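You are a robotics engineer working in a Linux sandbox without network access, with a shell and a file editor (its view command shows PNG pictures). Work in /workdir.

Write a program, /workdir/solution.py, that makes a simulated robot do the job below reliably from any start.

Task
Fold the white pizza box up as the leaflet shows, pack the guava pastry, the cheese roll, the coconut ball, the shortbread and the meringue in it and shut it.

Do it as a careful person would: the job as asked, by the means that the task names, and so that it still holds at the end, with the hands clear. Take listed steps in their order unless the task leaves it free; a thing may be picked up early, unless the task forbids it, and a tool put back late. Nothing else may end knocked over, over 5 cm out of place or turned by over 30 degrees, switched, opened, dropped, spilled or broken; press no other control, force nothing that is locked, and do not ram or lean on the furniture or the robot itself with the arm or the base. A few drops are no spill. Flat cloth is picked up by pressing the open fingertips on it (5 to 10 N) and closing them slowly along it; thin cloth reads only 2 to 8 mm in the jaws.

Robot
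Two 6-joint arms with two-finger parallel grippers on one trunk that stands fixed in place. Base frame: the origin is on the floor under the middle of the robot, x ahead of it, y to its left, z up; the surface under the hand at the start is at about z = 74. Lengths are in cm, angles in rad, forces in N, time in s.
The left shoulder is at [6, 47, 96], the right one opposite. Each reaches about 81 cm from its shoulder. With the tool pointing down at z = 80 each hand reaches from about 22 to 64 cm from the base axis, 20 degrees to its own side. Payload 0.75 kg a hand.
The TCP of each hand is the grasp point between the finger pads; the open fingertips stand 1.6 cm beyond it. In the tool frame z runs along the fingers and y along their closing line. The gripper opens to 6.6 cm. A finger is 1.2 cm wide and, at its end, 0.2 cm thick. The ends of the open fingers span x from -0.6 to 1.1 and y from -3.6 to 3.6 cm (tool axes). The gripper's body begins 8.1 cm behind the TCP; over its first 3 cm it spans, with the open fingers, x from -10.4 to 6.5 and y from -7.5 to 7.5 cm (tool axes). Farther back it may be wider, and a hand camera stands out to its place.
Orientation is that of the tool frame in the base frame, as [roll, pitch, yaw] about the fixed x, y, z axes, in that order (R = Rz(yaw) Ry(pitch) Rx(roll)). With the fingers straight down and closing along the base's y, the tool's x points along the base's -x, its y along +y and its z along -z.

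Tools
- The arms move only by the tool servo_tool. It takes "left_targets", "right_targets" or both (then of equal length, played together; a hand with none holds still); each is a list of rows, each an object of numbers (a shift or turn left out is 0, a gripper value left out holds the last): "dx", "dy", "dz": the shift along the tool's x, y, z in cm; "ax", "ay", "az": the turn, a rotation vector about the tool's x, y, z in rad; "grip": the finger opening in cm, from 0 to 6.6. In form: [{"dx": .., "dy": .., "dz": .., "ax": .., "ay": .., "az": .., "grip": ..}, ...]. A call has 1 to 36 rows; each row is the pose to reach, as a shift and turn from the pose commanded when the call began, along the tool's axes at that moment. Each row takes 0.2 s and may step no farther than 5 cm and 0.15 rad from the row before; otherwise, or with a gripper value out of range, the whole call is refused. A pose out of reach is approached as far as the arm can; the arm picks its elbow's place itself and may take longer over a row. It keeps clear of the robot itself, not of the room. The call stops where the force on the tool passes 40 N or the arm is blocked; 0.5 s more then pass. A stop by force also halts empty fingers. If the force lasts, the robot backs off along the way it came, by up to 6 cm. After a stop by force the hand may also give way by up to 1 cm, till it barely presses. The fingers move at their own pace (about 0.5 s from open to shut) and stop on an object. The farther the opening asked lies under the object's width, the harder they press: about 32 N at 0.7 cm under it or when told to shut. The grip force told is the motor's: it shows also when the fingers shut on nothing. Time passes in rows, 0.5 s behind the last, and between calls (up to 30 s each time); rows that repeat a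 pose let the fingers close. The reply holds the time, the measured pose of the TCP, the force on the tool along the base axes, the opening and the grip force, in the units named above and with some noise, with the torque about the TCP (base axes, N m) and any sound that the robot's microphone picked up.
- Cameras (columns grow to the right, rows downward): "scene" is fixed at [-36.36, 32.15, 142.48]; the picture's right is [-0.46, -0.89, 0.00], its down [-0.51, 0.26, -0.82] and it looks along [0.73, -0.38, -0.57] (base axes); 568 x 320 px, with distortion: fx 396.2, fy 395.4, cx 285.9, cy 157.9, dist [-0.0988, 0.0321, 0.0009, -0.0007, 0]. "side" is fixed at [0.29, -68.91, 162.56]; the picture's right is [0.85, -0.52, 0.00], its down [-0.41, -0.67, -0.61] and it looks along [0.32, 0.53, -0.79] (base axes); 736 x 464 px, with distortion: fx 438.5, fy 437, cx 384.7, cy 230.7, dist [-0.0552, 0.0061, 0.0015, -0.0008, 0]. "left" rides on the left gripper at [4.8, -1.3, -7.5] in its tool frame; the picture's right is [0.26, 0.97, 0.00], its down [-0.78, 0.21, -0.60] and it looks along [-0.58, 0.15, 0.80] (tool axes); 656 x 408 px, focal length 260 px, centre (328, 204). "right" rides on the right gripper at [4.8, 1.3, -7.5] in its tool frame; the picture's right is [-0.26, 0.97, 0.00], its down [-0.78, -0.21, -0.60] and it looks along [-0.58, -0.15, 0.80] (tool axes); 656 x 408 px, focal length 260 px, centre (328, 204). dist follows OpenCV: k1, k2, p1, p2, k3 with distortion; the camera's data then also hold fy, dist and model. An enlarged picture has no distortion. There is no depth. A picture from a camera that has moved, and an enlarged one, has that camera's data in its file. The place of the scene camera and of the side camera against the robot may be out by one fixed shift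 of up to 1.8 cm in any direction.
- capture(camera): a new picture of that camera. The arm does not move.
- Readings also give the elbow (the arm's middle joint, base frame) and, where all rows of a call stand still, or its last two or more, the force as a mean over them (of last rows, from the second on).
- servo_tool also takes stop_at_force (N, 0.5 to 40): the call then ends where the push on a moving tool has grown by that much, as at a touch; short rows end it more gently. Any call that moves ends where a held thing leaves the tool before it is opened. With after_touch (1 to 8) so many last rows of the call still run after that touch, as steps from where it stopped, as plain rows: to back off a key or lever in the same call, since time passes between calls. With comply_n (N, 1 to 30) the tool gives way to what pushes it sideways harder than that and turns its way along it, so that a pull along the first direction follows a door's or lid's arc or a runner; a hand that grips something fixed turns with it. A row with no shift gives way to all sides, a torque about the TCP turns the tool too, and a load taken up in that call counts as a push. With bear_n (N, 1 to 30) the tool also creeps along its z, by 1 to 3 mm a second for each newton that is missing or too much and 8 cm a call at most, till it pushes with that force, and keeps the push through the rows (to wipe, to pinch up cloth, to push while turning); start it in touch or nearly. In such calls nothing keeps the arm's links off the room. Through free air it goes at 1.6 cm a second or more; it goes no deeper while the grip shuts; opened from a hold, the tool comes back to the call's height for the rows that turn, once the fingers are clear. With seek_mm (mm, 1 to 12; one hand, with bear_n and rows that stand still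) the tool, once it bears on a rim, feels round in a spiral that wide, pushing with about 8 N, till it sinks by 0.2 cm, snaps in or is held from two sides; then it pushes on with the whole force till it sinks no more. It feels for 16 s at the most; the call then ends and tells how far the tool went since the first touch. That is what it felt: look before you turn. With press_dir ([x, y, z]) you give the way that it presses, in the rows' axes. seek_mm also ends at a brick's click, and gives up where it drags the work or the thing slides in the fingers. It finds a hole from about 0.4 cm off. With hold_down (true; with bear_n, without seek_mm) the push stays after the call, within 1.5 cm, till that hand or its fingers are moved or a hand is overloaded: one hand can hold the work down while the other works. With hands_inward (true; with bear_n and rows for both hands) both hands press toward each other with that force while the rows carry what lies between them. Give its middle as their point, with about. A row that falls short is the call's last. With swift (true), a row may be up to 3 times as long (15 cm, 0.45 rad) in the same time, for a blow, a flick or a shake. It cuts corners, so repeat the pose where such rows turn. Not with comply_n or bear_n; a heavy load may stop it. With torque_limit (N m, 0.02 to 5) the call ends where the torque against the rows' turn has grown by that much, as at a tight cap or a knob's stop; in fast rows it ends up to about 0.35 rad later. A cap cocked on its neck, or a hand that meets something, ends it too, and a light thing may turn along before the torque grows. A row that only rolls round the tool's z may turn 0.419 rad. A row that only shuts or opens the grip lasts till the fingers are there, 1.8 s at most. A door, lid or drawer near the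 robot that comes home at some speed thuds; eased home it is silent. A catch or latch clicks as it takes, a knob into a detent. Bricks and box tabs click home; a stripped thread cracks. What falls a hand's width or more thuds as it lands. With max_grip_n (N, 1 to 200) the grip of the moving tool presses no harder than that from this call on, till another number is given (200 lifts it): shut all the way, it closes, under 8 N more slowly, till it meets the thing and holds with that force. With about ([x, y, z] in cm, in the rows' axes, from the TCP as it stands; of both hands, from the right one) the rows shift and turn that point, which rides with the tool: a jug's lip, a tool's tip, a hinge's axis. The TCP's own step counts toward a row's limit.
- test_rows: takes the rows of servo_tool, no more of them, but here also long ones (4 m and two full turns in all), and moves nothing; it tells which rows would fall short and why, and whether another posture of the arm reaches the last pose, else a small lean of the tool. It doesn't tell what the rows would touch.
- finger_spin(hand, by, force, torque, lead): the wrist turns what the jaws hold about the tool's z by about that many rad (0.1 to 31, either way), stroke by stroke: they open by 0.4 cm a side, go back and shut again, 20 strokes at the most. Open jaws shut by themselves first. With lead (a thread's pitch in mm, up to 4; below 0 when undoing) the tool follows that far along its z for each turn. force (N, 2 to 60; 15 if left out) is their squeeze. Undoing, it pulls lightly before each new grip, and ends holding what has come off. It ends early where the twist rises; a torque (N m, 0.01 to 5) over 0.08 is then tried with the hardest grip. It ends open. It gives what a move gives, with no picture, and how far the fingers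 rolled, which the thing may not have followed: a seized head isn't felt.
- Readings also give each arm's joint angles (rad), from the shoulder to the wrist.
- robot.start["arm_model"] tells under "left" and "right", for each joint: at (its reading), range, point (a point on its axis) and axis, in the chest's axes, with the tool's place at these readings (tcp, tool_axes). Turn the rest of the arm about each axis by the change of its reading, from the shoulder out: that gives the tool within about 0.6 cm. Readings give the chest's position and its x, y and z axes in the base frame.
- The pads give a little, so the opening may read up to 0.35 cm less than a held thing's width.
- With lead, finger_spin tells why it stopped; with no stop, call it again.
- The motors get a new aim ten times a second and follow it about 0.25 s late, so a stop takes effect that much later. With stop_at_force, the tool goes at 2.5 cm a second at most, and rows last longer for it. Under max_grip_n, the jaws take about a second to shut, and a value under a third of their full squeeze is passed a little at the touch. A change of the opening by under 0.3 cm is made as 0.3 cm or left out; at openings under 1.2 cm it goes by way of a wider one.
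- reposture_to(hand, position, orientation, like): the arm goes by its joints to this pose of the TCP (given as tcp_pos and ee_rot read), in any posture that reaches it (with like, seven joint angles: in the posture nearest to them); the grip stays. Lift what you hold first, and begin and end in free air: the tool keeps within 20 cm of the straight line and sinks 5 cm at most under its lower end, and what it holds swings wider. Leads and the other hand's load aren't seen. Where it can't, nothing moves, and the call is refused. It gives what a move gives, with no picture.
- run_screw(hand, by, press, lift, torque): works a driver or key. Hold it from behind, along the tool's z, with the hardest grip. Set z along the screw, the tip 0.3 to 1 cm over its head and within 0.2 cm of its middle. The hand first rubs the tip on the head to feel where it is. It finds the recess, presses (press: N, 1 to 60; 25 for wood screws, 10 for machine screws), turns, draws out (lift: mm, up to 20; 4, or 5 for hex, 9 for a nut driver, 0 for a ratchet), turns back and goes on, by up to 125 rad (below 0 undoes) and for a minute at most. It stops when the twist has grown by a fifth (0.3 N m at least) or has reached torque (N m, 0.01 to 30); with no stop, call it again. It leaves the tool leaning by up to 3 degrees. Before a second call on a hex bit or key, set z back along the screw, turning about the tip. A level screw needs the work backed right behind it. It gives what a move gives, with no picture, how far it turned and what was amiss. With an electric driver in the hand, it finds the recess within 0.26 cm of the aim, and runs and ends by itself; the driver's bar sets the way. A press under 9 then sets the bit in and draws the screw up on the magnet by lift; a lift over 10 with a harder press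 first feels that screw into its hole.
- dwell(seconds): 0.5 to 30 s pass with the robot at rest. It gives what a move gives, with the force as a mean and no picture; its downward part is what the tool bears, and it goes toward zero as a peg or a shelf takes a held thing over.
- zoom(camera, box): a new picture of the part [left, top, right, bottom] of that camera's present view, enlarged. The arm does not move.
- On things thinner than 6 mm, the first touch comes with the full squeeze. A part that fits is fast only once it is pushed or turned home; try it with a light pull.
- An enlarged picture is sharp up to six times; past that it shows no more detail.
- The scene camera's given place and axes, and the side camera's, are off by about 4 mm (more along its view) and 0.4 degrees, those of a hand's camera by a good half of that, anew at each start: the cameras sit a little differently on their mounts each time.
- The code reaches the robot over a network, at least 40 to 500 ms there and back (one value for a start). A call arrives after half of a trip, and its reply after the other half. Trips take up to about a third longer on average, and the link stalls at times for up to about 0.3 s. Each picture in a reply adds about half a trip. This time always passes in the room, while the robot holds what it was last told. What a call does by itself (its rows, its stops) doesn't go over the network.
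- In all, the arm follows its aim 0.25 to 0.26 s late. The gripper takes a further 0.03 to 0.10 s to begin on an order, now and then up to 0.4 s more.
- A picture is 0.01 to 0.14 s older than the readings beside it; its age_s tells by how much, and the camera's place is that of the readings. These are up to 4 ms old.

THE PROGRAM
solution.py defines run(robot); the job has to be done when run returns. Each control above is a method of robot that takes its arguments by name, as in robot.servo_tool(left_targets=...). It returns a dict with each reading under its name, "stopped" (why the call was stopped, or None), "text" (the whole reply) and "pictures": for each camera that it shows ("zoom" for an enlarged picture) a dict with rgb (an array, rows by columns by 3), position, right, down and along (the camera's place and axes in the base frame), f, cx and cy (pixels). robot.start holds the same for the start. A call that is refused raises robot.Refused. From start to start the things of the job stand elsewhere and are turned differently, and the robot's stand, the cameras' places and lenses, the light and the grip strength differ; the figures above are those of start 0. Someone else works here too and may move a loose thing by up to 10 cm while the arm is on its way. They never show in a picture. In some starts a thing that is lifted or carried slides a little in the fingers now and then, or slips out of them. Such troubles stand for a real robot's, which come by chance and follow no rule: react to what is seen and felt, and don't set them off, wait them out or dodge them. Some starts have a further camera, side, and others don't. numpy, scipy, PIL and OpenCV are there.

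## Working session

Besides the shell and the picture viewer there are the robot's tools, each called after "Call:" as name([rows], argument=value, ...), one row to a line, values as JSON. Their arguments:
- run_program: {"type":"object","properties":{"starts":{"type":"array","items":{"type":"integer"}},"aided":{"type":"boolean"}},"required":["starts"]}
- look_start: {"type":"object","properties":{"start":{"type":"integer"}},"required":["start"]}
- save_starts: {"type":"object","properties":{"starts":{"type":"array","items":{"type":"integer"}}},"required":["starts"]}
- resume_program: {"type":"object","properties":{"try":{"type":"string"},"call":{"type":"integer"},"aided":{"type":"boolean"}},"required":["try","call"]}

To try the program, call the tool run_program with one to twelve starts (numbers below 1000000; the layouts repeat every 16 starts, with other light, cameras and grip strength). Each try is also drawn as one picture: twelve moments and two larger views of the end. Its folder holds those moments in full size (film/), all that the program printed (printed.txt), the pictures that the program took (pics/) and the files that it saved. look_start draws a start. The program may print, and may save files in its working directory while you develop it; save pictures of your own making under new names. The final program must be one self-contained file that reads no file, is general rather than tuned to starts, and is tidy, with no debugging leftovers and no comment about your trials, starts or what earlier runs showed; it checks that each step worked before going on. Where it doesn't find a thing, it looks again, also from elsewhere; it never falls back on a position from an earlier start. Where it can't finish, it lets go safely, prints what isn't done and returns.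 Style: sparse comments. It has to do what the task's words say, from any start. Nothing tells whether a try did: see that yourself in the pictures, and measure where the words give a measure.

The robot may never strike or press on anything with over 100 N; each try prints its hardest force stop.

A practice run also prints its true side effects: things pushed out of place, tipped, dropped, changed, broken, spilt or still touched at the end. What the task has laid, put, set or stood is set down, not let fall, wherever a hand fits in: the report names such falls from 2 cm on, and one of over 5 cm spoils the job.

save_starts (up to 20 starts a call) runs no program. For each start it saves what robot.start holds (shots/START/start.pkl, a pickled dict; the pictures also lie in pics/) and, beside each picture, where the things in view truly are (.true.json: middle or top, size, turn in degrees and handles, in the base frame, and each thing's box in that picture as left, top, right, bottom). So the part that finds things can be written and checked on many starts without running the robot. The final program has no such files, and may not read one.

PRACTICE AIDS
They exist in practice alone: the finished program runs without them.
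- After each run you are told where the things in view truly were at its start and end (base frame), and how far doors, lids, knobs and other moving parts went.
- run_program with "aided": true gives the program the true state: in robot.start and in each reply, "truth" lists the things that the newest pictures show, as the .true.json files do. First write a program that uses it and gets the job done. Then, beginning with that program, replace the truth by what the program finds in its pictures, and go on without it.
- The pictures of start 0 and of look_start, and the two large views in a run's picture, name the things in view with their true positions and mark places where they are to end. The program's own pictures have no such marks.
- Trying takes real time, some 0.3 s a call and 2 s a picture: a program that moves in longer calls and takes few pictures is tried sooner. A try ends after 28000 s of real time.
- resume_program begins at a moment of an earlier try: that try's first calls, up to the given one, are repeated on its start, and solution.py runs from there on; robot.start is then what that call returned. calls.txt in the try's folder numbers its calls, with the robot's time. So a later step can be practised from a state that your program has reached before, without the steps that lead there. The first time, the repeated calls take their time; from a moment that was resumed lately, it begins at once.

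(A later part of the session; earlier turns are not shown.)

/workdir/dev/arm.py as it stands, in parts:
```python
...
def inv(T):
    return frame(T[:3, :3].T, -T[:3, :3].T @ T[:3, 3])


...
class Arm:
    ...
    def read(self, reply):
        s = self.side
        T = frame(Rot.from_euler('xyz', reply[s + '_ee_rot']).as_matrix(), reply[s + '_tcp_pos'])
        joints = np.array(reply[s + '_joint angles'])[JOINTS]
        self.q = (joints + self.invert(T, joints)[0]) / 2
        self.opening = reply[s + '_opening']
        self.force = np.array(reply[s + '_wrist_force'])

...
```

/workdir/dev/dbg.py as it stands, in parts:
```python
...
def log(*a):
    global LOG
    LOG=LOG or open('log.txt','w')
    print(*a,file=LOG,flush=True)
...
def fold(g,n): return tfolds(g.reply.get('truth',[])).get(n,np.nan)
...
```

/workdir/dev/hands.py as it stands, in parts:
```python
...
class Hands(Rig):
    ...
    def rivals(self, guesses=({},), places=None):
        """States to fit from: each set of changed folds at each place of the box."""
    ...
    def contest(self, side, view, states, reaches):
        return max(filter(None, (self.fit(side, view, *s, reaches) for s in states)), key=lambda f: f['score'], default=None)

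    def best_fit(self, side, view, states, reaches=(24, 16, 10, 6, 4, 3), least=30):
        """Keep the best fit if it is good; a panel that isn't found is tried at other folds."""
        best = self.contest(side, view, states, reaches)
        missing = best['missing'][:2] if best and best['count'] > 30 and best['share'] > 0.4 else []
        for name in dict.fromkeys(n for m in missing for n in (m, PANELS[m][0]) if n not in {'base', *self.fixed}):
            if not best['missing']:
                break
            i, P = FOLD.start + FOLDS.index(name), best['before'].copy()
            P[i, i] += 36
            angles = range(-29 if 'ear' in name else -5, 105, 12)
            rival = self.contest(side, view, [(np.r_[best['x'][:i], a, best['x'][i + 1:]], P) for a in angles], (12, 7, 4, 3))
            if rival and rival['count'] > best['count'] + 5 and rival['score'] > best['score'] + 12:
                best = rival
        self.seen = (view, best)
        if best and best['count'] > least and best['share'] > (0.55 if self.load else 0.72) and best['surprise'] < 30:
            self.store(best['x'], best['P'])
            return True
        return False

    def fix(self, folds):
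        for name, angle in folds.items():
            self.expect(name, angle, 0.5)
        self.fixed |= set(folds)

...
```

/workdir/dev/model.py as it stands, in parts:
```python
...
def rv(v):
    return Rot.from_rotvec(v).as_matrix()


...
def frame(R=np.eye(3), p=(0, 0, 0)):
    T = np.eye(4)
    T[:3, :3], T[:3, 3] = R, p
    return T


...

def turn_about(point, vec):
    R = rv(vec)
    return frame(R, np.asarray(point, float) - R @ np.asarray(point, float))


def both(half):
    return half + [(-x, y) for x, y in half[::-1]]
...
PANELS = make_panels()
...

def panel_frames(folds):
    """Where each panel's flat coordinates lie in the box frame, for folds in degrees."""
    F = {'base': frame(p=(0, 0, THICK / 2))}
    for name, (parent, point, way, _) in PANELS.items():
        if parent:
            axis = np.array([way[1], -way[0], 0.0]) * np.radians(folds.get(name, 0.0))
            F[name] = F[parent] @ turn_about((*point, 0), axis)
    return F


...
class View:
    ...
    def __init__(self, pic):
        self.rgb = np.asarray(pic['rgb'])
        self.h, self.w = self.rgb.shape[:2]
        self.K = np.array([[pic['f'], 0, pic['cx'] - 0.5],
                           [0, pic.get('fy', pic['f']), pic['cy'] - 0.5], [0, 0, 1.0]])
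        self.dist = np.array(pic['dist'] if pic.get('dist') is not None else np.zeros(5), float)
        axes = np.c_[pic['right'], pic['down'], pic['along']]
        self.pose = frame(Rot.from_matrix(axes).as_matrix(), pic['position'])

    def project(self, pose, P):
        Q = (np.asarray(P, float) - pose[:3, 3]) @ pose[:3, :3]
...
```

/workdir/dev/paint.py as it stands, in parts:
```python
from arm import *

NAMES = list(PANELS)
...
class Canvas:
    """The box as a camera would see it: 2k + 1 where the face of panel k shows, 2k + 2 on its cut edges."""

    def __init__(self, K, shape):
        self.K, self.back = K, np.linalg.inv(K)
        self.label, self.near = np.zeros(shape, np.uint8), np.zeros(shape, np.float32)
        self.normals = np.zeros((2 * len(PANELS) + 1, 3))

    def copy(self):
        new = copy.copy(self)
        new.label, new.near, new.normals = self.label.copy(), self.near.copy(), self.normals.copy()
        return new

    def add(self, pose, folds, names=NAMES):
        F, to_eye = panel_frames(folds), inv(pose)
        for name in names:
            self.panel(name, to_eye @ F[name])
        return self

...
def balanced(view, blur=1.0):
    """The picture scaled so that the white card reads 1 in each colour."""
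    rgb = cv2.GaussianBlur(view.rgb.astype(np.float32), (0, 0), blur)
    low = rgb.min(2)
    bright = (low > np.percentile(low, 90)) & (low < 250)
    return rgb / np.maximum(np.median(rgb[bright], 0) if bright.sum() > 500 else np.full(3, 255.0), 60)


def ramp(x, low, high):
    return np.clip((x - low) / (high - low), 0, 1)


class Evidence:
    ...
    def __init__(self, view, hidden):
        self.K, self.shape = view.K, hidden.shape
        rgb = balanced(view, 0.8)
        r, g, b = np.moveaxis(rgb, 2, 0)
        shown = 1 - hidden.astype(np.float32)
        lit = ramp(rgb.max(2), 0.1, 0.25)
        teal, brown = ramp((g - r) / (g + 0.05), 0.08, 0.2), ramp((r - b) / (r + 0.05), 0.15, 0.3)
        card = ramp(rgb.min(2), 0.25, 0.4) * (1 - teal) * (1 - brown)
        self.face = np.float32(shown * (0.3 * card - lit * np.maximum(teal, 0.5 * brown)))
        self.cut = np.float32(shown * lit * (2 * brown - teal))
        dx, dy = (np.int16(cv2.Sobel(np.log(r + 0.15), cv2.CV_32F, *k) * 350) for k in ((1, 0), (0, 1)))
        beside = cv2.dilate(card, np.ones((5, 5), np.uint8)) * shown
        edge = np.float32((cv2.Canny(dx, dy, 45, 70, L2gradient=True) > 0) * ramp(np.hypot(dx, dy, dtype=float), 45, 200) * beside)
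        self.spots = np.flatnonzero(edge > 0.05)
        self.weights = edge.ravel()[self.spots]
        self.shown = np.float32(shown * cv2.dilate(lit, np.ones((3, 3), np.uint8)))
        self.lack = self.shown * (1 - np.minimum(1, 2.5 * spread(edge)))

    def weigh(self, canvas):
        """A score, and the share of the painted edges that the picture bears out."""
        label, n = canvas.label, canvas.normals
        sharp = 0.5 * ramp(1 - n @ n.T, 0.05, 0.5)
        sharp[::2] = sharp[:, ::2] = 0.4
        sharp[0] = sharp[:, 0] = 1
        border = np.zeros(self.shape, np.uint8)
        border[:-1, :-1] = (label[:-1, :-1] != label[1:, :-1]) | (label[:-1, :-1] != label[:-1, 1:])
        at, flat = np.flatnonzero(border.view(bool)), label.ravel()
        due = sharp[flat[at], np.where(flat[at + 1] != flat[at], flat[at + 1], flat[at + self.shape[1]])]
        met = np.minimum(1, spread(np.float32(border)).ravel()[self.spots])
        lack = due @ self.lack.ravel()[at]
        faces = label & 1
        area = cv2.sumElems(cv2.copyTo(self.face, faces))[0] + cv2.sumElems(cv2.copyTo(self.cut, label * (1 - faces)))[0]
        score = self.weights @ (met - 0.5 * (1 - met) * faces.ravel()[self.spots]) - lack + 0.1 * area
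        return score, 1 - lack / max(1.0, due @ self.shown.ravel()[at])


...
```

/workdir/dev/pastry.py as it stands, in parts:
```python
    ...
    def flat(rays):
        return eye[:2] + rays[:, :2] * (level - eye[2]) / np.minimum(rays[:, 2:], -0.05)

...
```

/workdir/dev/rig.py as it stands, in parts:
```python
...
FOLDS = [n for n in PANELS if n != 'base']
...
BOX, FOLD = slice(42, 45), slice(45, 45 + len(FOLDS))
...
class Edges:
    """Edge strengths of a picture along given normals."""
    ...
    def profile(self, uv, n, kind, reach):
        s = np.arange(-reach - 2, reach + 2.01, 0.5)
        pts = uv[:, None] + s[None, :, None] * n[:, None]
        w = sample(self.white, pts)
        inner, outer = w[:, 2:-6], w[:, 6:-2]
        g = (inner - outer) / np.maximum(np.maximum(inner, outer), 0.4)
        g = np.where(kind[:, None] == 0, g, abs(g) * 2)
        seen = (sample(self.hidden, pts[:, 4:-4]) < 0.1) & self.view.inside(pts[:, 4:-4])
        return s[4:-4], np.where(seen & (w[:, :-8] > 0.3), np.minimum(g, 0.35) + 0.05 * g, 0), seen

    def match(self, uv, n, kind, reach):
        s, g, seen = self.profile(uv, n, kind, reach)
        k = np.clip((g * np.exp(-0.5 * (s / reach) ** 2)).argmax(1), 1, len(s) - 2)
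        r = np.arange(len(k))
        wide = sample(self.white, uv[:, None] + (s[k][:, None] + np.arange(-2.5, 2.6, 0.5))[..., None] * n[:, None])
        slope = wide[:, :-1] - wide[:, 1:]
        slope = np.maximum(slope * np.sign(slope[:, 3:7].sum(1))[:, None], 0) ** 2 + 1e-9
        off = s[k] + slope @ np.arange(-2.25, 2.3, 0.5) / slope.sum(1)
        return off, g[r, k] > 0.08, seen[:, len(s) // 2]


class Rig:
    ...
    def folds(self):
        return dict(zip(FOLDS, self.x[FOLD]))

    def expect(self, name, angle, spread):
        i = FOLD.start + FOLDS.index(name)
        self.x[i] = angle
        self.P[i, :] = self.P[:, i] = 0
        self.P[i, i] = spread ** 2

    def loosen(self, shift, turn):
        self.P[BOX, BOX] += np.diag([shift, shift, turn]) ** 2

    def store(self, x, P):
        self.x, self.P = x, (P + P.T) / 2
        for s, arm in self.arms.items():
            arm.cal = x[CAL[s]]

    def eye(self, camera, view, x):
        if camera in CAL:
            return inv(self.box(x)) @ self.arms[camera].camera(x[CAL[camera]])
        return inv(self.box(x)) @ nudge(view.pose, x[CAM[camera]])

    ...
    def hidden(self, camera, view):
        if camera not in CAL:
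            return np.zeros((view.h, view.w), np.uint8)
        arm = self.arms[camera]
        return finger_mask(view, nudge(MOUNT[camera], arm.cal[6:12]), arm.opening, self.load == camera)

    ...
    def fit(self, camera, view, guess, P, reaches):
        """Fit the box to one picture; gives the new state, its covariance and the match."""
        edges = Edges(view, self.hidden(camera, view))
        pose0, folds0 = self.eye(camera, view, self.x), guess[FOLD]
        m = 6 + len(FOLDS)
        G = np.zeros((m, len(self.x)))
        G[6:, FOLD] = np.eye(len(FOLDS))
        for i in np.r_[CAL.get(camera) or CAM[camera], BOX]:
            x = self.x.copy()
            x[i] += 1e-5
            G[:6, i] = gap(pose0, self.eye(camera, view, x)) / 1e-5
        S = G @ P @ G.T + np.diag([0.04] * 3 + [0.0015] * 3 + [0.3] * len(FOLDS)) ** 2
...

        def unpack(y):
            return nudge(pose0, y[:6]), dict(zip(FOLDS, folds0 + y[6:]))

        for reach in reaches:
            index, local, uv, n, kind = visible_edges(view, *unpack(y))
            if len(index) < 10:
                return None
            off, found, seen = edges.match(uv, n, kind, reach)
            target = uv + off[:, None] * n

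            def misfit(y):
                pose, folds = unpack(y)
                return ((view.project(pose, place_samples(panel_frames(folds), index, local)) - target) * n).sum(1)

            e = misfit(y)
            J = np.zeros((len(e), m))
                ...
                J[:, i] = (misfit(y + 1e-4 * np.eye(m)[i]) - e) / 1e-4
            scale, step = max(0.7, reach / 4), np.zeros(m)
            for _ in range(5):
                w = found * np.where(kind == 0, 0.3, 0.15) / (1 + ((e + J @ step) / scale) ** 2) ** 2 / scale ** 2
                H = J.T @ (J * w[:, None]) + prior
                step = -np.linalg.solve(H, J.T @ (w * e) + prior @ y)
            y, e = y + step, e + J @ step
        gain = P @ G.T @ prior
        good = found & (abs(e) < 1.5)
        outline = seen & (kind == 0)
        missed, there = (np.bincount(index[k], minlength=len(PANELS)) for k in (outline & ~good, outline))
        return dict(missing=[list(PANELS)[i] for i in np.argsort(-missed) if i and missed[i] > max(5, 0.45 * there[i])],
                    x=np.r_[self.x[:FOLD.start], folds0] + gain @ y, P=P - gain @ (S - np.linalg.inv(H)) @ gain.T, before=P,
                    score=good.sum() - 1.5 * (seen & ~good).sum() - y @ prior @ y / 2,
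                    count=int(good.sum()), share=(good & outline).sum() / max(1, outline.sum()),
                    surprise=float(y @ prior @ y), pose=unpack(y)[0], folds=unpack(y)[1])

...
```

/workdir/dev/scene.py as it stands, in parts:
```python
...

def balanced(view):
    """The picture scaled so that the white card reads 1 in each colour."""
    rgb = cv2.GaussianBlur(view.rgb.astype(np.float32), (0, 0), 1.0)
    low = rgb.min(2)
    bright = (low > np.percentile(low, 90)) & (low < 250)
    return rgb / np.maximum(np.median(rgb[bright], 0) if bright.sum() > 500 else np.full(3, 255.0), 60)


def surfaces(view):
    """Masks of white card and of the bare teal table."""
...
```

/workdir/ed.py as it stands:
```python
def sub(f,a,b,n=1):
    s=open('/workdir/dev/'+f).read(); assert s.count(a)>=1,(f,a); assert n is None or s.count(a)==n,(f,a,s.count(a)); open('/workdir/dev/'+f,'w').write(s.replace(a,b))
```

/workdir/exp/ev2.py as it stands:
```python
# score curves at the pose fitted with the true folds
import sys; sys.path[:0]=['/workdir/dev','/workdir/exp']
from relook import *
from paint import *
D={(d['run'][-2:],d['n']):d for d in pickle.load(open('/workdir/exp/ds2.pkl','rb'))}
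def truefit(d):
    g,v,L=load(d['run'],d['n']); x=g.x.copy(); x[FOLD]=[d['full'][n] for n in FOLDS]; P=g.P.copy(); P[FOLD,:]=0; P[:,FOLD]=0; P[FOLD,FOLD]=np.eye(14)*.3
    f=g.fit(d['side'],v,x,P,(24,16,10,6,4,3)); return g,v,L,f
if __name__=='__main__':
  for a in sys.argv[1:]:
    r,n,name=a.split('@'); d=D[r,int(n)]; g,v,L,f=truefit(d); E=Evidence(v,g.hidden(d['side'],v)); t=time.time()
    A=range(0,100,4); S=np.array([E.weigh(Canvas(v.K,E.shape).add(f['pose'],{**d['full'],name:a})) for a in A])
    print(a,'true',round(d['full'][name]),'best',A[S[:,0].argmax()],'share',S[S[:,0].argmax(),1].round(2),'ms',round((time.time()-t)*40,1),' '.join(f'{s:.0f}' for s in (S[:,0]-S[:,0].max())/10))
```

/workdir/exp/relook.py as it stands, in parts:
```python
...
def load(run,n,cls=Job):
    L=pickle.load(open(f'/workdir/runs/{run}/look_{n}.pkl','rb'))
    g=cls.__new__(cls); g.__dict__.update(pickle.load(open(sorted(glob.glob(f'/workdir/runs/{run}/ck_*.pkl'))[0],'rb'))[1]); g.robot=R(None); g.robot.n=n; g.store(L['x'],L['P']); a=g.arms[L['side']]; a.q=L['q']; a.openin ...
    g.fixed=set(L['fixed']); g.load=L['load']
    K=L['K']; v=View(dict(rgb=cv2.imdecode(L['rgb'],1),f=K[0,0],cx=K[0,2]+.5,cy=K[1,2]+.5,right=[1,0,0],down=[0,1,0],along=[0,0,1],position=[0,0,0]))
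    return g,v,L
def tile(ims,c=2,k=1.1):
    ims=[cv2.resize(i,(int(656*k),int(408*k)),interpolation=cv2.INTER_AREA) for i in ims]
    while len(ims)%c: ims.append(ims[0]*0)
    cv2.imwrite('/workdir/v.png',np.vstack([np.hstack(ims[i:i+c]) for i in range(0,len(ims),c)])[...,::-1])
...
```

```bash
cd /workdir; python3 - <<'E'
from ed import sub
sub('model.py','''            axis = np.array([way[1], -way[0], 0.0]) * np.radians(folds.get(name, 0.0))
            F[name] = F[parent] @ turn_about((*point, 0), axis)
''','''            a, K = np.radians(folds.get(name, 0.0)), TWISTS[name]
            F[name] = F[parent] @ (np.eye(4) + np.sin(a) * K + (1 - np.cos(a)) * K @ K)
''')
sub('model.py','''def turn_about(point, vec):
    R = rv(vec)
    return frame(R, np.asarray(point, float) - R @ np.asarray(point, float))


''','')
sub('model.py','''

def panel_frames(folds):''','''TWISTS = {name: np.array([[0, 0, -u, 0], [0, 0, -v, 0], [u, v, 0, -u * x - v * y], [0, 0, 0, 0]])
          for name, (_, (x, y), (u, v), _) in PANELS.items()}


def family(name):
    """A panel and all that hang on it."""
    return [name] + [n for child, v in PANELS.items() if v[0] == name for n in family(child)]


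def panel_frames(folds):''')
sub('model.py','''    for name, (parent, point, way, _) in PANELS.items():
        if parent:
            a, K''','''    for name, (parent, *_) in PANELS.items():
        if parent:
            a, K''')
sub('model.py','''        self.pose = frame(Rot.from_matrix(axes).as_matrix(), pic['position'])
''','''        self.pose = frame(Rot.from_matrix(axes).as_matrix(), pic['position'])
        self.clues = None
''')
sub('scene.py','''def balanced(view):
    """The picture scaled so that the white card reads 1 in each colour."""
    rgb = cv2.GaussianBlur(view.rgb.astype(np.float32), (0, 0), 1.0)
    low = rgb.min(2)
    bright = (low > np.percentile(low, 90)) & (low < 250)
    return rgb / np.maximum(np.median(rgb[bright], 0) if bright.sum() > 500 else np.full(3, 255.0), 60)


''','')
sub('rig.py','from arm import *','from paint import *')
sub('paint.py','''        """A score, and the share of the painted edges that the picture bears out."""''','''        """A score, the share of the painted edges that the picture bears out, and the panels that it doesn't."""''')
sub('paint.py','''        due = sharp[flat[at], np.where(flat[at + 1] != flat[at], flat[at + 1], flat[at + self.shape[1]])]
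''','''        pair = np.array([flat[at], np.where(flat[at + 1] != flat[at], flat[at + 1], flat[at + self.shape[1]])])
        lack, due = (sharp[pair[0], pair[1]] * m.ravel()[at] for m in (self.lack, self.shown))
''')
sub('paint.py','''        lack = due @ self.lack.ravel()[at]
''','')
sub('paint.py','''- lack + 0.1 * area
        return score, 1 - lack / max(1.0, due @ self.shown.ravel()[at])''','''- lack.sum() + 0.1 * area
        excess = np.bincount((pair.ravel() + 1) // 2, np.tile(lack - 0.35 * due, 2), len(NAMES) + 1)[2:]
        return score, 1 - lack.sum() / max(1.0, due.sum()), [NAMES[i + 1] for i in np.argsort(-excess) if excess[i] > 12]''')
sub('rig.py','''        edges = Edges(view, self.hidden(camera, view))
''','''        view.clues = view.clues or [kind(view, self.hidden(camera, view)) for kind in (Edges, Evidence)]
        edges, evidence = view.clues
''')
sub('rig.py','''        good = found & (abs(e) < 1.5)
        outline = seen & (kind == 0)
        missed, there = (np.bincount(index[k], minlength=len(PANELS)) for k in (outline & ~good, outline))
        return dict(missing=[list(PANELS)[i] for i in np.argsort(-missed) if i and missed[i] > max(5, 0.45 * there[i])],
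                    x=np.r_[self.x[:FOLD.start], folds0] + gain @ y, P=P - gain @ (S - np.linalg.inv(H)) @ gain.T, before=P,
                    score=good.sum() - 1.5 * (seen & ~good).sum() - y @ prior @ y / 2,
                    count=int(good.sum()), share=(good & outline).sum() / max(1, outline.sum()),
                    surprise=float(y @ prior @ y), pose=unpack(y)[0], folds=unpack(y)[1])''','''        (pose, folds), surprise = unpack(y), y @ prior @ y
        score, share, missing = evidence.weigh(Canvas(view).add(pose, folds))
        return dict(x=np.r_[self.x[:FOLD.start], folds0] + gain @ y, P=P - gain @ (S - np.linalg.inv(H)) @ gain.T, before=P,
                    score=score - 3 * surprise, share=share, missing=missing, count=(found & (abs(e) < 1.5)).sum(),
                    surprise=surprise, pose=pose, folds=folds)''')
sub('rig.py','off, found, seen = edges.match','off, found = edges.match')
sub('rig.py','''        return off, g[r, k] > 0.08, seen[:, len(s) // 2]''','''        return off, g[r, k] > 0.08''')
sub('rig.py','''0.05 * g, 0), seen''','''0.05 * g, 0)''')
sub('rig.py','''s, g, seen = self.profile''','''s, g = self.profile''')
sub('paint.py','''    def __init__(self, K, shape):
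        self.K, self.back = K, np.linalg.inv(K)
        self.label, self.near = np.zeros(shape, np.uint8), np.zeros(shape, np.float32)''','''    def __init__(self, view):
        self.K, self.back = view.K, np.linalg.inv(view.K)
        self.label, self.near = (np.zeros((view.h, view.w), kind) for kind in (np.uint8, np.float32))''')
sub('paint.py','''        self.K, self.shape = view.K, hidden.shape
''','''        self.shape = hidden.shape
''')
s=open('dev/hands.py').read()
a=s.index('    def best_fit(');b=s.index('    def fix(')
s=s[:a]+'''    def scan(self, side, view, best, name):
        """Try one fold at every angle. Gives the better fit, and whether the picture tells that fold."""
        angles, moving = np.arange(-28 if 'ear' in name else -4, 101, 4), family(name)
        still = Canvas(view).add(best['pose'], best['folds'], [n for n in PANELS if n not in moving])
        now, *scores = (view.clues[1].weigh(still.copy().add(best['pose'], {**best['folds'], name: a}, moving))[0]
                        for a in (best['folds'][name], *angles))
        i, angle = FOLD.start + FOLDS.index(name), angles[np.argmax(scores)]
        if max(scores) > now + 15:
            x, P = best['x'].copy(), best['before'].copy()
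            x[i], P[i, :], P[:, i] = angle, 0, 0
            P[i, i] = 9
            best = max(best, self.fit(side, view, x, P, (6, 4, 3)) or best, key=lambda f: f['score'])
        return best, max(np.compress(abs(angles - best['folds'][name]) > 13, scores)) < max(now, *scores) - 15

    def best_fit(self, side, view, states, tested=(), least=30):
        """Keep the best fit if it is good and tells the tested folds; panels that aren't found are tried at other folds."""
        best, told = self.contest(side, view, states, (24, 16, 10, 6, 4, 3)), True
        if best and best['count'] > least and best['share'] > 0.4:
            for name in tested:
                best, clear = self.scan(side, view, best, name)
                told &= clear
            for name in [n for m in best['missing'][:2] for n in (m, PANELS[m][0]) if n not in {'base', *self.fixed, *tested}]:
                if set(family(name)) & set(best['missing']):
                    best = self.scan(side, view, best, name)[0]
        self.seen = (view, best)
        if best and told and best['count'] > least and best['share'] > (0.55 if self.load else 0.7) and best['surprise'] < 30:
            self.store(best['x'], best['P'])
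            return True
        return False

'''+s[b:]
open('dev/hands.py','w').write(s)
E
cat > exp/ev3.py <<'E'
# all looks after a stroke: full-range guesses for the tested fold, other folds from the truth plus noise
import sys; sys.path[:0]=['/workdir/dev','/workdir/exp']
from relook import *
cv2.setNumThreads(1)
D=pickle.load(open('/workdir/exp/ds2.pkl','rb'))
def tested(d,L):
    v=np.ptp([x[FOLD] for x,P in L['guesses']],axis=0)+[L['guesses'][0][1][FOLD,FOLD][i,i]>30 for i in range(14)]
    return [n for n,k in zip(FOLDS,v) if k>0]
def one(d):
    g,v,L=load(d['run'],d['n']); names=tested(d,L); rs=np.random.RandomState(d['n'])
    if not names or d['box'] is None or d['box'][2]>3: return None
    name='front' if 'front' in names else 'top' if 'top' in names else names[0]
    if ONLY and name.strip('+-') not in ONLY: return None
    for n in FOLDS:
        a=d['full'][n]
        if abs(a)>3 or n not in g.fixed: g.expect(n,a+rs.randn()*2*(n not in g.fixed),.5 if n in g.fixed else 2.5)
    guesses=[{name:a} for a in range(0,95,13)]; T=[name]
    if name=='top': guesses=[{'top':t,'inner':i} for a in range(0,95,13) for t,i in((a,0),(0,a))]; T=['top']
    if name=='front': guesses=[{'front':a,'top':d['full']['top']+k} for a in range(0,70,11) for k in(5,-5)]
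    if 'ear' in name: guesses=[{name:a} for a in range(0,95,18)]
    # the place before the stroke is not kept; use the truth with the run's usual offset, plus noise
    off=OFF[d['run']]; g.x[BOX]=d['box'][0]+off+rs.randn(3)*[.5,.5,.02]; g.P[BOX,:]=g.P[:,BOX]=0; g.loosen(1.3,.04)
    t=time.time(); ok=g.best_fit(d['side'],v,g.rivals(guesses),T); f=g.seen[1]
    if not f: return (d['run'][-2:],d['n'],name,False,0,0,99,99,0,'')
    err=max(abs(f['folds'][n]-d['full'][n]) for n in ([name]+['inner']*(name=='top')+['top']*(name=='front')))
    return (d['run'][-2:],d['n'],name,ok,f['share'],f['count'],err,np.linalg.norm((f['x'][BOX]-d['box'][0]-off)[:2]),time.time()-t,' '.join(f'{n}={f["folds"][n]:.0f}!{d["full"][n]:.0f}' for n in FOLDS if abs(f['folds'][n]-d['full'][n])>6 or n==name))
OFF={}
for run in {d['run'] for d in D}:
    o=[[float(x) for x in m] for m in re.findall(r'ok r .* off\((\S+) (\S+) (\S+)\)',open(f'/workdir/runs/{run}/log.txt').read())]; OFF[run]=np.median(o,0)*[1,1,np.pi/180]
ONLY=sys.argv[1].split(',') if len(sys.argv)>1 and sys.argv[1] else None
if __name__=='__main__':
    from multiprocessing import Pool
    R=[r for r in Pool(2).map(one,[d for d in D if d['fresh'] and d['after'] in('tilt','sweep','flatten','ear')],4) if r]
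    for k in sorted({r[2].strip('+-') for r in R}):
        Q=[r for r in R if r[2].strip('+-')==k]; print(k,len(Q),'ok',sum(r[3] for r in Q),'ok&wrong',sum(r[3] and r[6]>7 for r in Q),'err50/90',np.percentile([r[6] for r in Q],[50,90]).round(1),'share5/50',np.percentile([r[4] for r in Q],[5,50]).round(2),'t',round(np.mean([r[8] for r in Q]),2))
    for r in R:
        if not r[3] or r[6]>7 or r[7]>.6: print(f'{r[0]}@{r[1]}','ok' if r[3] else 'NO',f's{r[4]:.2f} n{r[5]} pos{r[7]:.1f}',r[9])
E
time python3 exp/ev3.py
```

```text
multiprocessing.pool.RemoteTraceback: 
"""
Traceback (most recent call last):
  File "/workdir/exp/ev3.py", line 23, in one
    t=time.time(); ok=g.best_fit(d['side'],v,g.rivals(guesses),T); f=g.seen[1]
                      ~~~~~~~~~~^^^^^^^^^^^^^^^^^^^^^^^^^^^^^^^^^
  File "/workdir/dev/hands.py", line 148, in best_fit
    best, told = self.contest(side, view, states, (24, 16, 10, 6, 4, 3)), True
                 ~~~~~~~~~~~~^^^^^^^^^^^^^^^^^^^^^^^^^^^^^^^^^^^^^^^^^^^
  File "/workdir/dev/hands.py", line 130, in contest
    return max(filter(None, (self.fit(side, view, *s, reaches) for s in states)), key=lambda f: f['score'], default=None)
  File "/workdir/dev/hands.py", line 130, in <genexpr>
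    return max(filter(None, (self.fit(side, view, *s, reaches) for s in states)), key=lambda f: f['score'], default=None)
                             ~~~~~~~~^^^^^^^^^^^^^^^^^^^^^^^^^
  File "/workdir/dev/rig.py", line 158, in fit
    view.clues = view.clues or [kind(view, self.hidden(camera, view)) for kind in (Edges, Evidence)]
                                ~~~~^^^^^^^^^^^^^^^^^^^^^^^^^^^^^^^^^
  File "/workdir/dev/paint.py", line 107, in __init__
    dx, dy = (np.int16(cv2.Sobel(np.log(r + 0.15), cv2.CV_32F, *k) * 350) for k in ((1, 0), (0, 1)))
    ^^^^^^
  File "/workdir/dev/paint.py", line 107, in <genexpr>
    dx, dy = (np.int16(cv2.Sobel(np.log(r + 0.15), cv2.CV_32F, *k) * 350) for k in ((1, 0), (0, 1)))
                       ~~~~~~~~~^^^^^^^^^^^^^^^^^^^^^^^^^^^^^^^^^^
cv2.error: OpenCV(4.12.0) /io/opencv/modules/imgproc/src/filter.simd.hpp:3096: error: (-213:The function/feature is not implemented) Unsupported combination of buffer format (=6), and destination format (=5) in function 'getLinearColumnFilter'

"""

The above exception was the direct cause of the following exception:

Traceback (most recent call last):
  File "/workdir/exp/ev3.py", line 33, in <module>
    R=[r for r in Pool(2).map(one,[d for d in D if d['fresh'] and d['after'] in('tilt','sweep','flatten','ear')],4) if r]
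                  ~~~~~~~~~~~^^^^^^^^^^^^^^^^^^^^^^^^^^^^^^^^^^^^^^^^^^^^^^^^^^^^^^^^^^^^^^^^^^^^^^^^^^^^^^^^^^^^^^
cv2.error: OpenCV(4.12.0) /io/opencv/modules/imgproc/src/filter.simd.hpp:3096: error: (-213:The function/feature is not implemented) Unsupported combination of buffer format (=6), and destination format (=5) in function 'getLinearColumnFilter'


real	2m42.440s
user	5m12.543s
sys	0m2.910s
```

```bash
cd /workdir; python3 - <<'E'
from ed import sub
sub('paint.py','else np.full(3, 255.0), 60)','else np.full(3, 255, np.float32), 60)')
E
time python3 exp/ev3.py
```

```text
bear 45 ok 20 ok&wrong 0 err50/90 [2.2 6.1] share5/50 [0.63 0.86] t 0.75
fear 30 ok 20 ok&wrong 0 err50/90 [0.4 5.4] share5/50 [0.68 0.78] t 0.97
flap 20 ok 17 ok&wrong 0 err50/90 [1.8 4.4] share5/50 [0.6 0.9] t 0.69
front 22 ok 22 ok&wrong 14 err50/90 [ 8.7 15.7] share5/50 [0.79 0.89] t 1.73
side 77 ok 58 ok&wrong 0 err50/90 [0.8 2. ] share5/50 [0.61 0.87] t 0.87
top 47 ok 46 ok&wrong 4 err50/90 [2.4 6.9] share5/50 [0.7  0.88] t 1.79
wing 58 ok 57 ok&wrong 3 err50/90 [0.9 4.1] share5/50 [0.76 0.96] t 1.1
32@33 NO s0.68 n117 pos0.2 side+=71!70
32@59 NO s0.87 n143 pos0.2 bear+=0!-2
32@63 NO s0.80 n143 pos0.3 bear+=0!-2
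32@84 NO s0.70 n231 pos0.1 fear-=0!-3
32@105 ok s0.73 n127 pos0.6 top=8!68 inner=56!1 fear+=55!62
32@117 ok s0.86 n135 pos0.1 front=9!18
34@30 NO s0.57 n111 pos0.1 side+=71!69
34@35 NO s0.56 n25 pos1.0 side+=91!78
34@52 NO s0.99 n108 pos0.2 bear+=0!-1
34@57 NO s0.97 n196 pos0.5 bear+=0!-1
34@61 NO s0.86 n145 pos0.1 bear+=0!-1
34@65 NO s0.81 n135 pos0.4 bear+=0!-1
34@97 NO s0.69 n244 pos0.2 fear-=0!-4
34@141 ok s0.82 n156 pos0.1 front=21!30
34@147 ok s0.79 n175 pos0.2 front=31!41
34@153 ok s0.84 n166 pos0.2 front=28!41 top=63!55 inner=5!-1
34@159 ok s0.78 n199 pos0.1 front=45!41 top=43!56 inner=5!-1
35@28 NO s0.65 n122 pos0.5 side+=67!65
35@33 NO s0.69 n132 pos0.2 side+=82!82
35@51 ok s0.97 n179 pos0.6 side-=53!53
35@55 NO s0.86 n150 pos0.4 bear+=0!-7
35@59 NO s0.40 n102 pos0.7 bear+=0!-7
35@369 ok s0.96 n368 pos0.2 wing-=10!0
35@455 NO s0.68 n92 pos0.5 wing+=45!43 wing-=-4!83
35@460 ok s0.86 n103 pos0.5 wing+=90!72
35@470 ok s0.78 n114 pos0.2 bear+=71!64 wing+=-11!38
35@523 ok s0.97 n89 pos0.7 flap=75!74
35@527 NO s0.59 n27 pos0.4 flap=91!82
36@29 NO s0.63 n143 pos0.3 side+=54!53
36@33 NO s0.65 n103 pos0.2 side+=70!70
36@37 NO s0.65 n117 pos0.4 side+=79!78
36@60 NO s0.96 n186 pos0.4 bear+=0!-4
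36@64 NO s0.89 n183 pos0.5 bear+=0!-4
36@69 NO s0.82 n141 pos0.2 bear+=0!-4
36@122 ok s0.94 n135 pos0.4 front=2!18 top=76!69
36@128 ok s0.95 n180 pos0.3 front=12!23
36@134 ok s0.90 n163 pos0.3 front=13!26 top=77!69
37@29 NO s0.65 n121 pos0.1 side+=71!70
37@34 NO s0.69 n123 pos0.2 side+=83!83
37@56 NO s0.87 n130 pos0.1 fear+=18!-18
37@60 NO s0.80 n115 pos0.1 fear+=18!-18
37@81 NO s0.61 n232 pos0.3 bear-=67!66
37@95 ok s0.95 n125 pos0.1 top=4!15 inner=13!-0
37@109 NO s0.70 n160 pos0.2 top=73!67 inner=-6!1
37@121 ok s0.91 n165 pos0.2 front=-3!19 top=89!78 bear-=-28!66
37@127 ok s0.87 n169 pos0.1 front=13!25 top=84!78
38@58 NO s0.97 n203 pos0.2 bear+=0!-6
38@62 NO s0.89 n160 pos0.1 bear+=0!-6
38@67 NO s0.92 n137 pos0.1 bear+=0!-6
38@86 NO s0.79 n284 pos0.4 fear-=0!0
38@124 ok s0.96 n169 pos0.2 front=9!18
39@30 NO s0.66 n120 pos0.1 side+=71!71
39@56 NO s0.84 n123 pos0.1 bear+=0!-3
39@60 NO s0.83 n140 pos0.1 bear+=0!-3
39@75 NO s0.73 n226 pos0.3 fear-=0!-1
41@35 NO s0.62 n128 pos0.3 side+=66!66
41@39 NO s0.44 n84 pos0.6 side+=82!75
41@61 NO s0.84 n160 pos0.0 bear+=0!-5
41@65 NO s0.83 n144 pos0.1 bear+=0!-5
41@92 NO s0.67 n253 pos0.1 fear-=0!-5
41@125 ok s0.90 n171 pos0.1 front=-1!18 top=87!77
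41@131 ok s0.93 n141 pos0.2 front=22!30 bear-=-28!62
41@489 NO s0.92 n20 pos0.4 flap=91!87
44@29 NO s0.66 n119 pos0.2 side+=71!70
44@56 NO s0.99 n197 pos0.2 bear+=0!-6
44@60 NO s0.87 n157 pos0.3 bear+=0!-6
44@64 NO s0.95 n89 pos0.5 bear+=0!-6
44@79 NO s0.67 n226 pos0.1 fear-=0!-1
44@89 NO s0.70 n271 pos0.4 fear-=69!68
44@124 ok s0.88 n146 pos0.3 front=12!20
45@29 NO s0.61 n102 pos0.2 side+=70!71
45@39 NO s0.38 n28 pos1.5 side+=91!65
46@25 NO s0.65 n129 pos0.1 side+=43!41
46@30 NO s0.65 n117 pos0.1 side+=70!69
46@35 NO s0.68 n119 pos0.3 side+=81!80
46@57 NO s0.31 n93 pos2.0 bear+=0!-5
46@62 NO s0.83 n134 pos0.3 bear+=0!-5
46@77 NO s0.71 n256 pos0.1 fear-=0!-7
46@99 ok s0.90 n179 pos0.2 top=56!49 inner=-7!1
46@103 ok s0.75 n167 pos0.1 top=72!66 inner=-6!2
46@309 NO s0.99 n263 pos0.1 bear+=90!65
46@357 NO s0.60 n22 pos0.4 flap=91!83
real	2m47.484s
user	5m13.740s
sys	0m2.538s
```

```bash
cd /workdir; cat > exp/ev4.py <<'E'
# overlay of the painted borders at the true folds; args START@n[@x0,y0,x1,y1]
import sys; sys.path[:0]=['/workdir/dev','/workdir/exp']
from ev2 import *
def over(v,pose,folds,box=(0,0,656,408),k=None):
    x0,y0,x1,y1=box; k=k or min(720/(x1-x0),450/(y1-y0)); im=cv2.resize(v.rgb[y0:y1,x0:x1],None,fx=k,fy=k,interpolation=cv2.INTER_CUBIC)
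    w=copy.copy(v); w.h,w.w=im.shape[:2]; w.K=v.K*[[k],[k],[1]]; w.K[:2,2]=(v.K[:2,2]+.5-[x0,y0])*k-.5
    l=Canvas(w).add(pose,folds).label; b=np.zeros(l.shape,bool); b[:-1,:-1]=(l[:-1,:-1]!=l[1:,:-1])|(l[:-1,:-1]!=l[:-1,1:]); yy,xx=np.indices(l.shape); o=im.copy(); o[b&((yy//3+xx//3)%2==0)]=[255,0,0]
    pad=lambda i:cv2.copyMakeBorder(i,0,max(0,450-i.shape[0]),0,max(0,720-i.shape[1]),0)[:450,:720]
    return [pad(im),pad(o)]
if __name__=='__main__':
    ims=[]
    for a in sys.argv[1:]:
        r,n,*b=a.split('@'); d=D[r,int(n)]; g,v,L,f=truefit(d); print(a,f['share'],f['missing'],{k:round(x) for k,x in d['full'].items() if abs(x)>2})
        ims+=over(v,f['pose'],d['full'],*[eval(x) for x in b])
    tile(ims)
E
python3 exp/ev4.py 38@124@280,0,600,200 36@122@280,0,600,200 36@33 34@189@180,100,500,300
```

```text
38@124@280,0,600,200 0.9318145674395479 [] {'front': 18, 'top': 76, 'side+': 68, 'fear+': 62, 'bear+': 64, 'side-': 72, 'fear-': 67, 'bear-': 64}
36@122@280,0,600,200 0.9378518704673401 [] {'front': 18, 'top': 69, 'side+': 68, 'fear+': 60, 'bear+': 66, 'side-': 71, 'fear-': 68, 'bear-': 65}
36@33 0.6622178282919425 [] {'side+': 70}
34@189@180,100,500,300 0.9130143421279717 [] {'front': 27, 'top': 55, 'side+': 78, 'fear+': 64, 'bear+': 64, 'side-': 77, 'fear-': 68, 'bear-': 62}
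```

View /workdir/v.png

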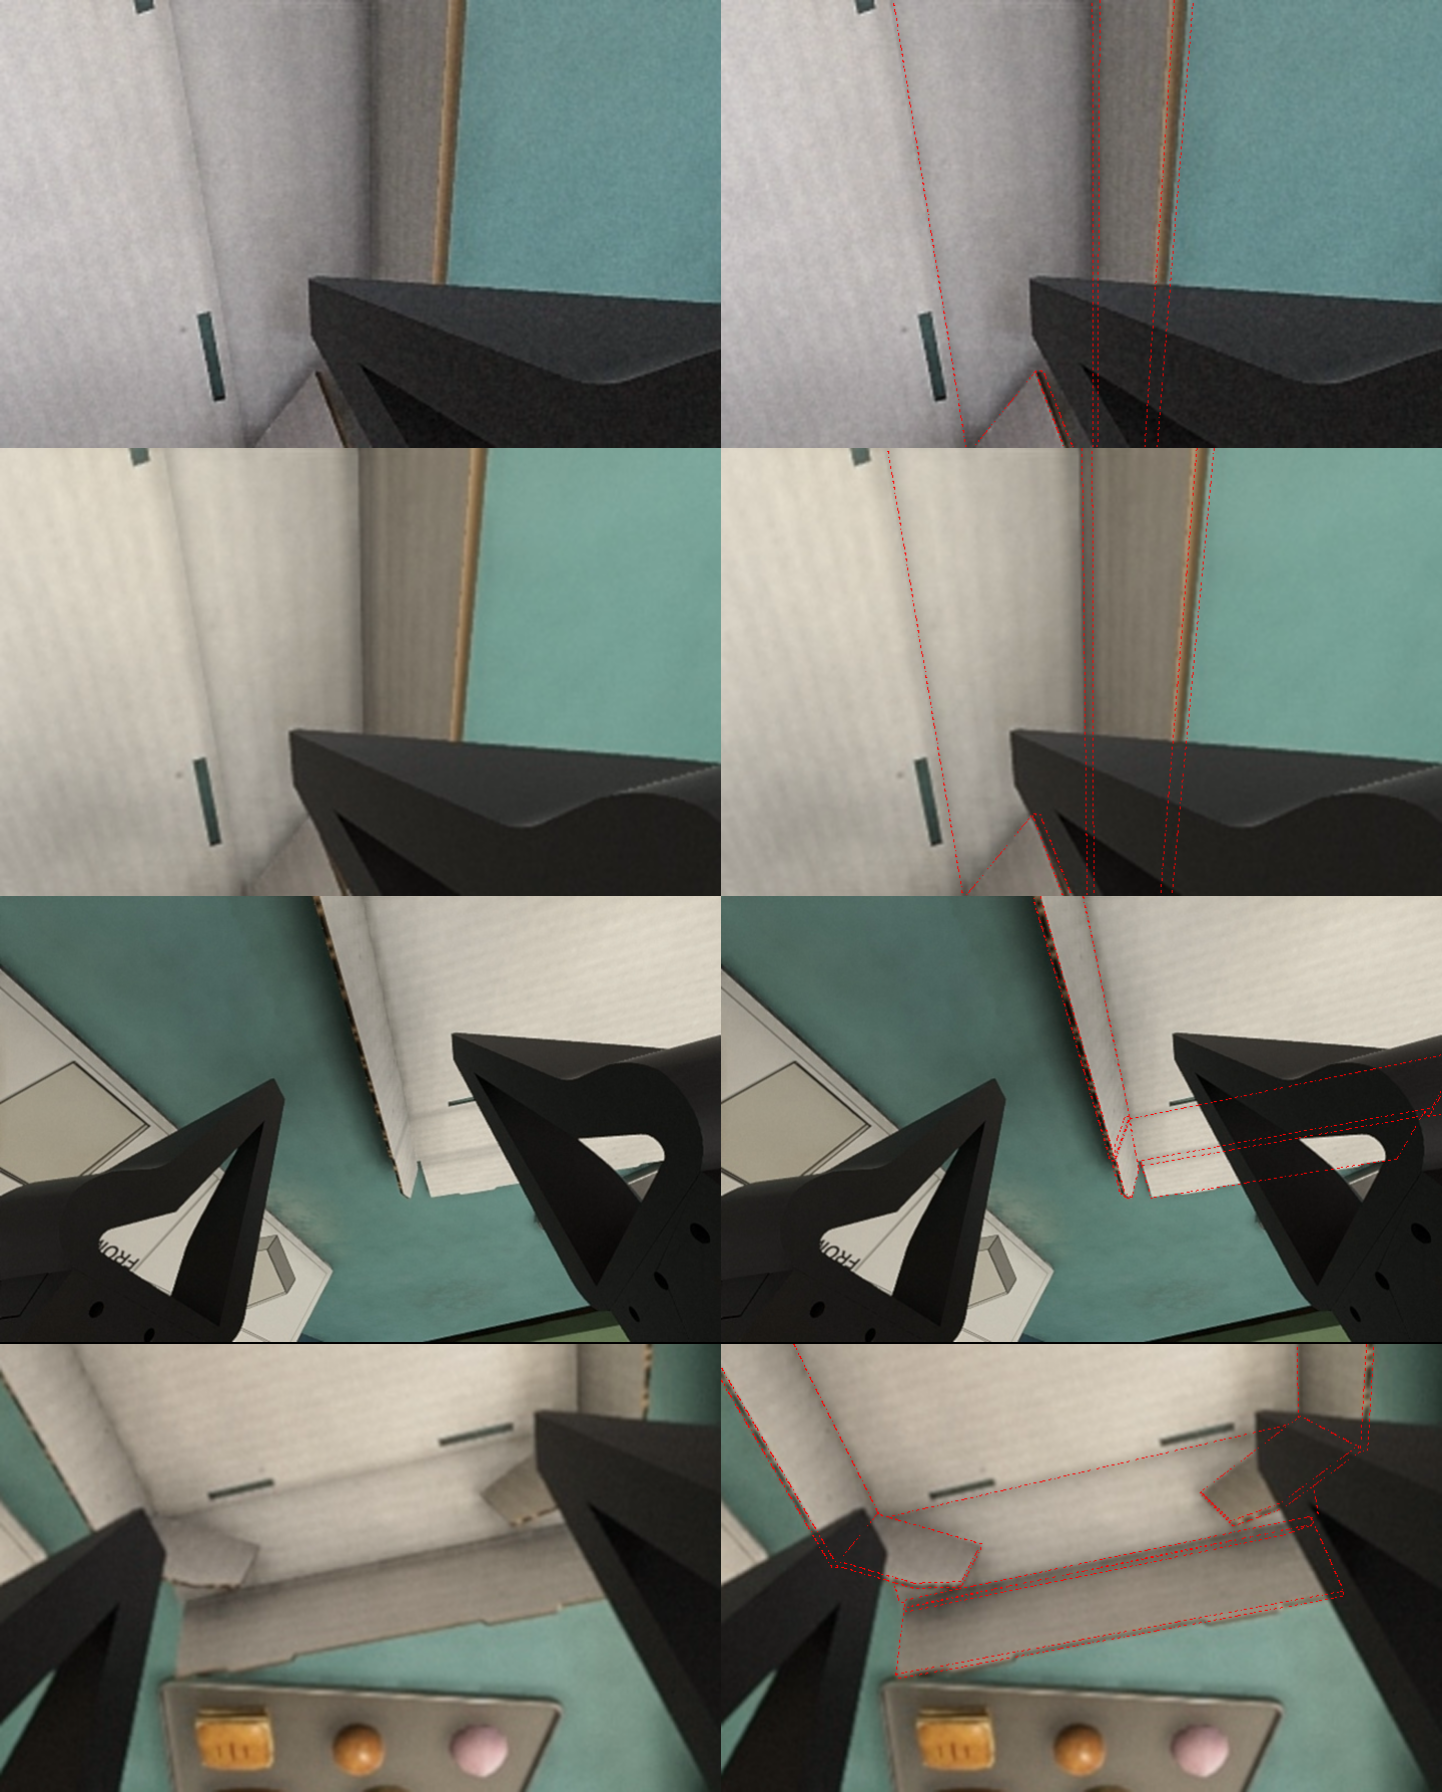

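```bash
cd /workdir; python3 - <<'E'
from ed import sub
sub('paint.py','''        sharp = 0.5 * ramp(1 - n @ n.T, 0.05, 0.5)
        sharp[::2] = sharp[:, ::2] = 0.4
        sharp[0] = sharp[:, 0] = 1
''','''        sharp = 0.25 * ramp(1 - n @ n.T, 0.1, 0.7)
        sharp[::2] = sharp[:, ::2] = 0.5
        sharp[0, 1::2] = sharp[1::2, 0] = 1
        sharp[0, ::2] = sharp[::2, 0] = 0.25
''')
E
cat > exp/ev5.py <<'E'
import sys; sys.path[:0]=['/workdir/dev','/workdir/exp']
sys.argv=sys.argv[:1]
from ev3 import *
def one(d):
    g,v,L=load(d['run'],d['n']); rs=np.random.RandomState(d['n'])
    g.fixed={'back','lid','flap','wing+','wing-'}
    for n in FOLDS: g.expect(n,d['full'][n]+rs.randn()*3*(n not in g.fixed),.5 if n in g.fixed else 4)
    guesses=[{'front':f,'top':t,'inner':i} for f in(5,22,38,54,68) for t,i in((50,0),(72,0),(72,22),(72,45),(50,60),(20,75))]
    off=OFF[d['run']]; g.x[BOX]=d['box'][0]+off+rs.randn(3)*[.5,.5,.02]; g.P[BOX,:]=g.P[:,BOX]=0; g.loosen(1.3,.04)
    t=time.time(); ok=g.best_fit(d['side'],v,g.rivals(guesses),['front','top']); f=g.seen[1]
    return f'{d["run"][-2:]}@{d["n"]} '+('ok' if ok else 'NO')+f' s{f["share"]:.2f} t{time.time()-t:.0f} '+' '.join(f'{f["folds"][n]:.0f}!{d["full"][n]:.0f}' for n in ('front','top','inner'))
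if __name__=='__main__':
    from multiprocessing import Pool
    Q=[d for d in D if d['side']=='right' and abs(abs(d['yaw'])-90)<12 and d['tip'][2]>17 and d['n']>100 and d['lean']<5 and d['box'] and d['box'][2]<3 and d['full']['front']<80 and 'front' in d['truth'] and abs(d['tip'][1]-1)<3]
    print(' | '.join(Pool(2).map(one,Q,2)))
E
time python3 exp/ev5.py
```

```text
32@249 ok s0.96 t3 38!35 70!76 18!15 | 32@333 ok s0.92 t3 5!13 24!75 78!18 | 32@598 ok s0.89 t3 -3!23 68!76 46!18 | 32@653 ok s0.91 t3 -4!20 72!76 44!18 | 32@706 ok s0.90 t3 59!53 23!46 81!64 | 32@749 ok s0.92 t3 57!52 27!47 82!67 | 34@189 ok s0.90 t3 33!27 51!55 -0!-1 | 34@332 NO s0.90 t3 5!1 50!54 1!0 | 34@395 ok s0.89 t3 -2!1 53!53 -6!0 | 34@460 ok s0.90 t4 -2!1 52!53 -8!0 | 34@536 ok s0.88 t3 -2!1 52!53 -8!0 | 34@608 ok s0.90 t3 -0!1 57!53 -7!0 | 34@740 ok s0.93 t4 -1!1 40!27 -4!0 | 34@868 ok s0.92 t3 -0!0 31!22 -4!-1 | 35@150 ok s0.93 t3 12!15 13!74 66!1 | 35@278 ok s0.94 t3 52!54 52!44 63!68 | 36@162 ok s0.95 t4 15!17 71!68 -1!1 | 37@261 ok s0.96 t3 43!35 16!78 68!1 | 37@314 ok s0.94 t3 0!33 26!78 81!-1 | 37@369 ok s0.92 t3 37!39 69!78 19!1 | 37@418 ok s0.95 t3 49!50 73!75 4!0 | 37@477 ok s0.96 t4 48!47 73!78 4!-1 | 37@526 ok s0.96 t3 49!45 65!78 14!4 | 37@575 ok s0.93 t3 51!51 76!78 8!5 | 37@649 ok s0.92 t3 50!52 50!42 64!69 | 38@138 ok s0.97 t3 19!17 64!76 12!1 | 38@282 ok s0.94 t3 7!8 65!63 -2!-1 | 38@357 ok s0.94 t3 7!8 65!62 -3!-1 | 38@422 ok s0.95 t3 7!8 61!57 -4!-0 | 38@491 ok s0.95 t3 7!7 49!47 -3!-1 | 38@562 ok s0.96 t4 7!7 49!48 -1!-1 | 38@641 ok s0.94 t3 7!7 49!48 -1!-1 | 38@704 ok s0.94 t4 7!7 50!48 -2!-1 | 38@775 ok s0.95 t3 7!7 50!48 -1!0 | 38@850 ok s0.94 t4 7!7 51!48 -1!0 | 39@144 ok s0.92 t4 23!18 64!77 12!1 | 39@211 ok s0.95 t3 39!25 66!77 -5!-1 | 39@481 ok s0.95 t3 24!22 62!91 44!1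 | 39@555 ok s0.91 t3 -1!12 23!88 78!-0 | 41@161 ok s0.91 t3 53!22 49!76 -1!1 | 41@183 ok s0.93 t4 -2!22 19!76 73!1 | 41@312 ok s0.97 t4 -4!48 79!75 49!1 | 44@299 ok s0.91 t4 6!8 61!59 -1!-0 | 44@425 ok s0.90 t3 -1!0 65!59 -5!-0 | 44@497 ok s0.88 t3 -1!0 65!59 -6!-0 | 44@629 ok s0.89 t3 -1!0 65!59 -6!-0 | 44@688 ok s0.87 t3 -0!0 65!59 -6!-0 | 44@757 ok s0.90 t4 -2!0 45!32 -5!-1 | 46@138 ok s0.95 t3 12!16 12!76 69!0 | 46@207 ok s0.92 t3 -0!39 51!73 59!0 | 46@256 ok s0.91 t3 50!53 55!49 62!64
real	1m29.522s
user	2m46.563s
sys	0m0.437s
```

```bash
cd /workdir; cat > exp/ev6.py <<'E'
import sys; sys.path[:0]=['/workdir/dev','/workdir/exp']
from ev4 import *
ims=[]
for a in sys.argv[1:]:
    r,n,w=a.split('@'); d=D[r,int(n)]; g,v,L,f=truefit(d); d2=dict(d,full={**d['full'],**dict(zip(('front','top','inner'),eval(w)))}); f2=truefit(d2)[3]
    print(a,round(f['score']),round(f2['score']),round(f['surprise']),round(f2['surprise']))
    b=(170,90,510,300); ims+=[over(v,f['pose'],d['full'],b)[1],over(v,f2['pose'],d2['full'],b)[1]]
tile(ims)
E
python3 exp/ev6.py 41@312@-4,79,49 46@207@0,51,59 39@211@39,66,-5 46@138@12,12,69
```

```text
41@312@-4,79,49 831 1044 1 1
46@207@0,51,59 1503 1365 1 1
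39@211@39,66,-5 1483 1442 1 1
46@138@12,12,69 2708 2820 0 0
```

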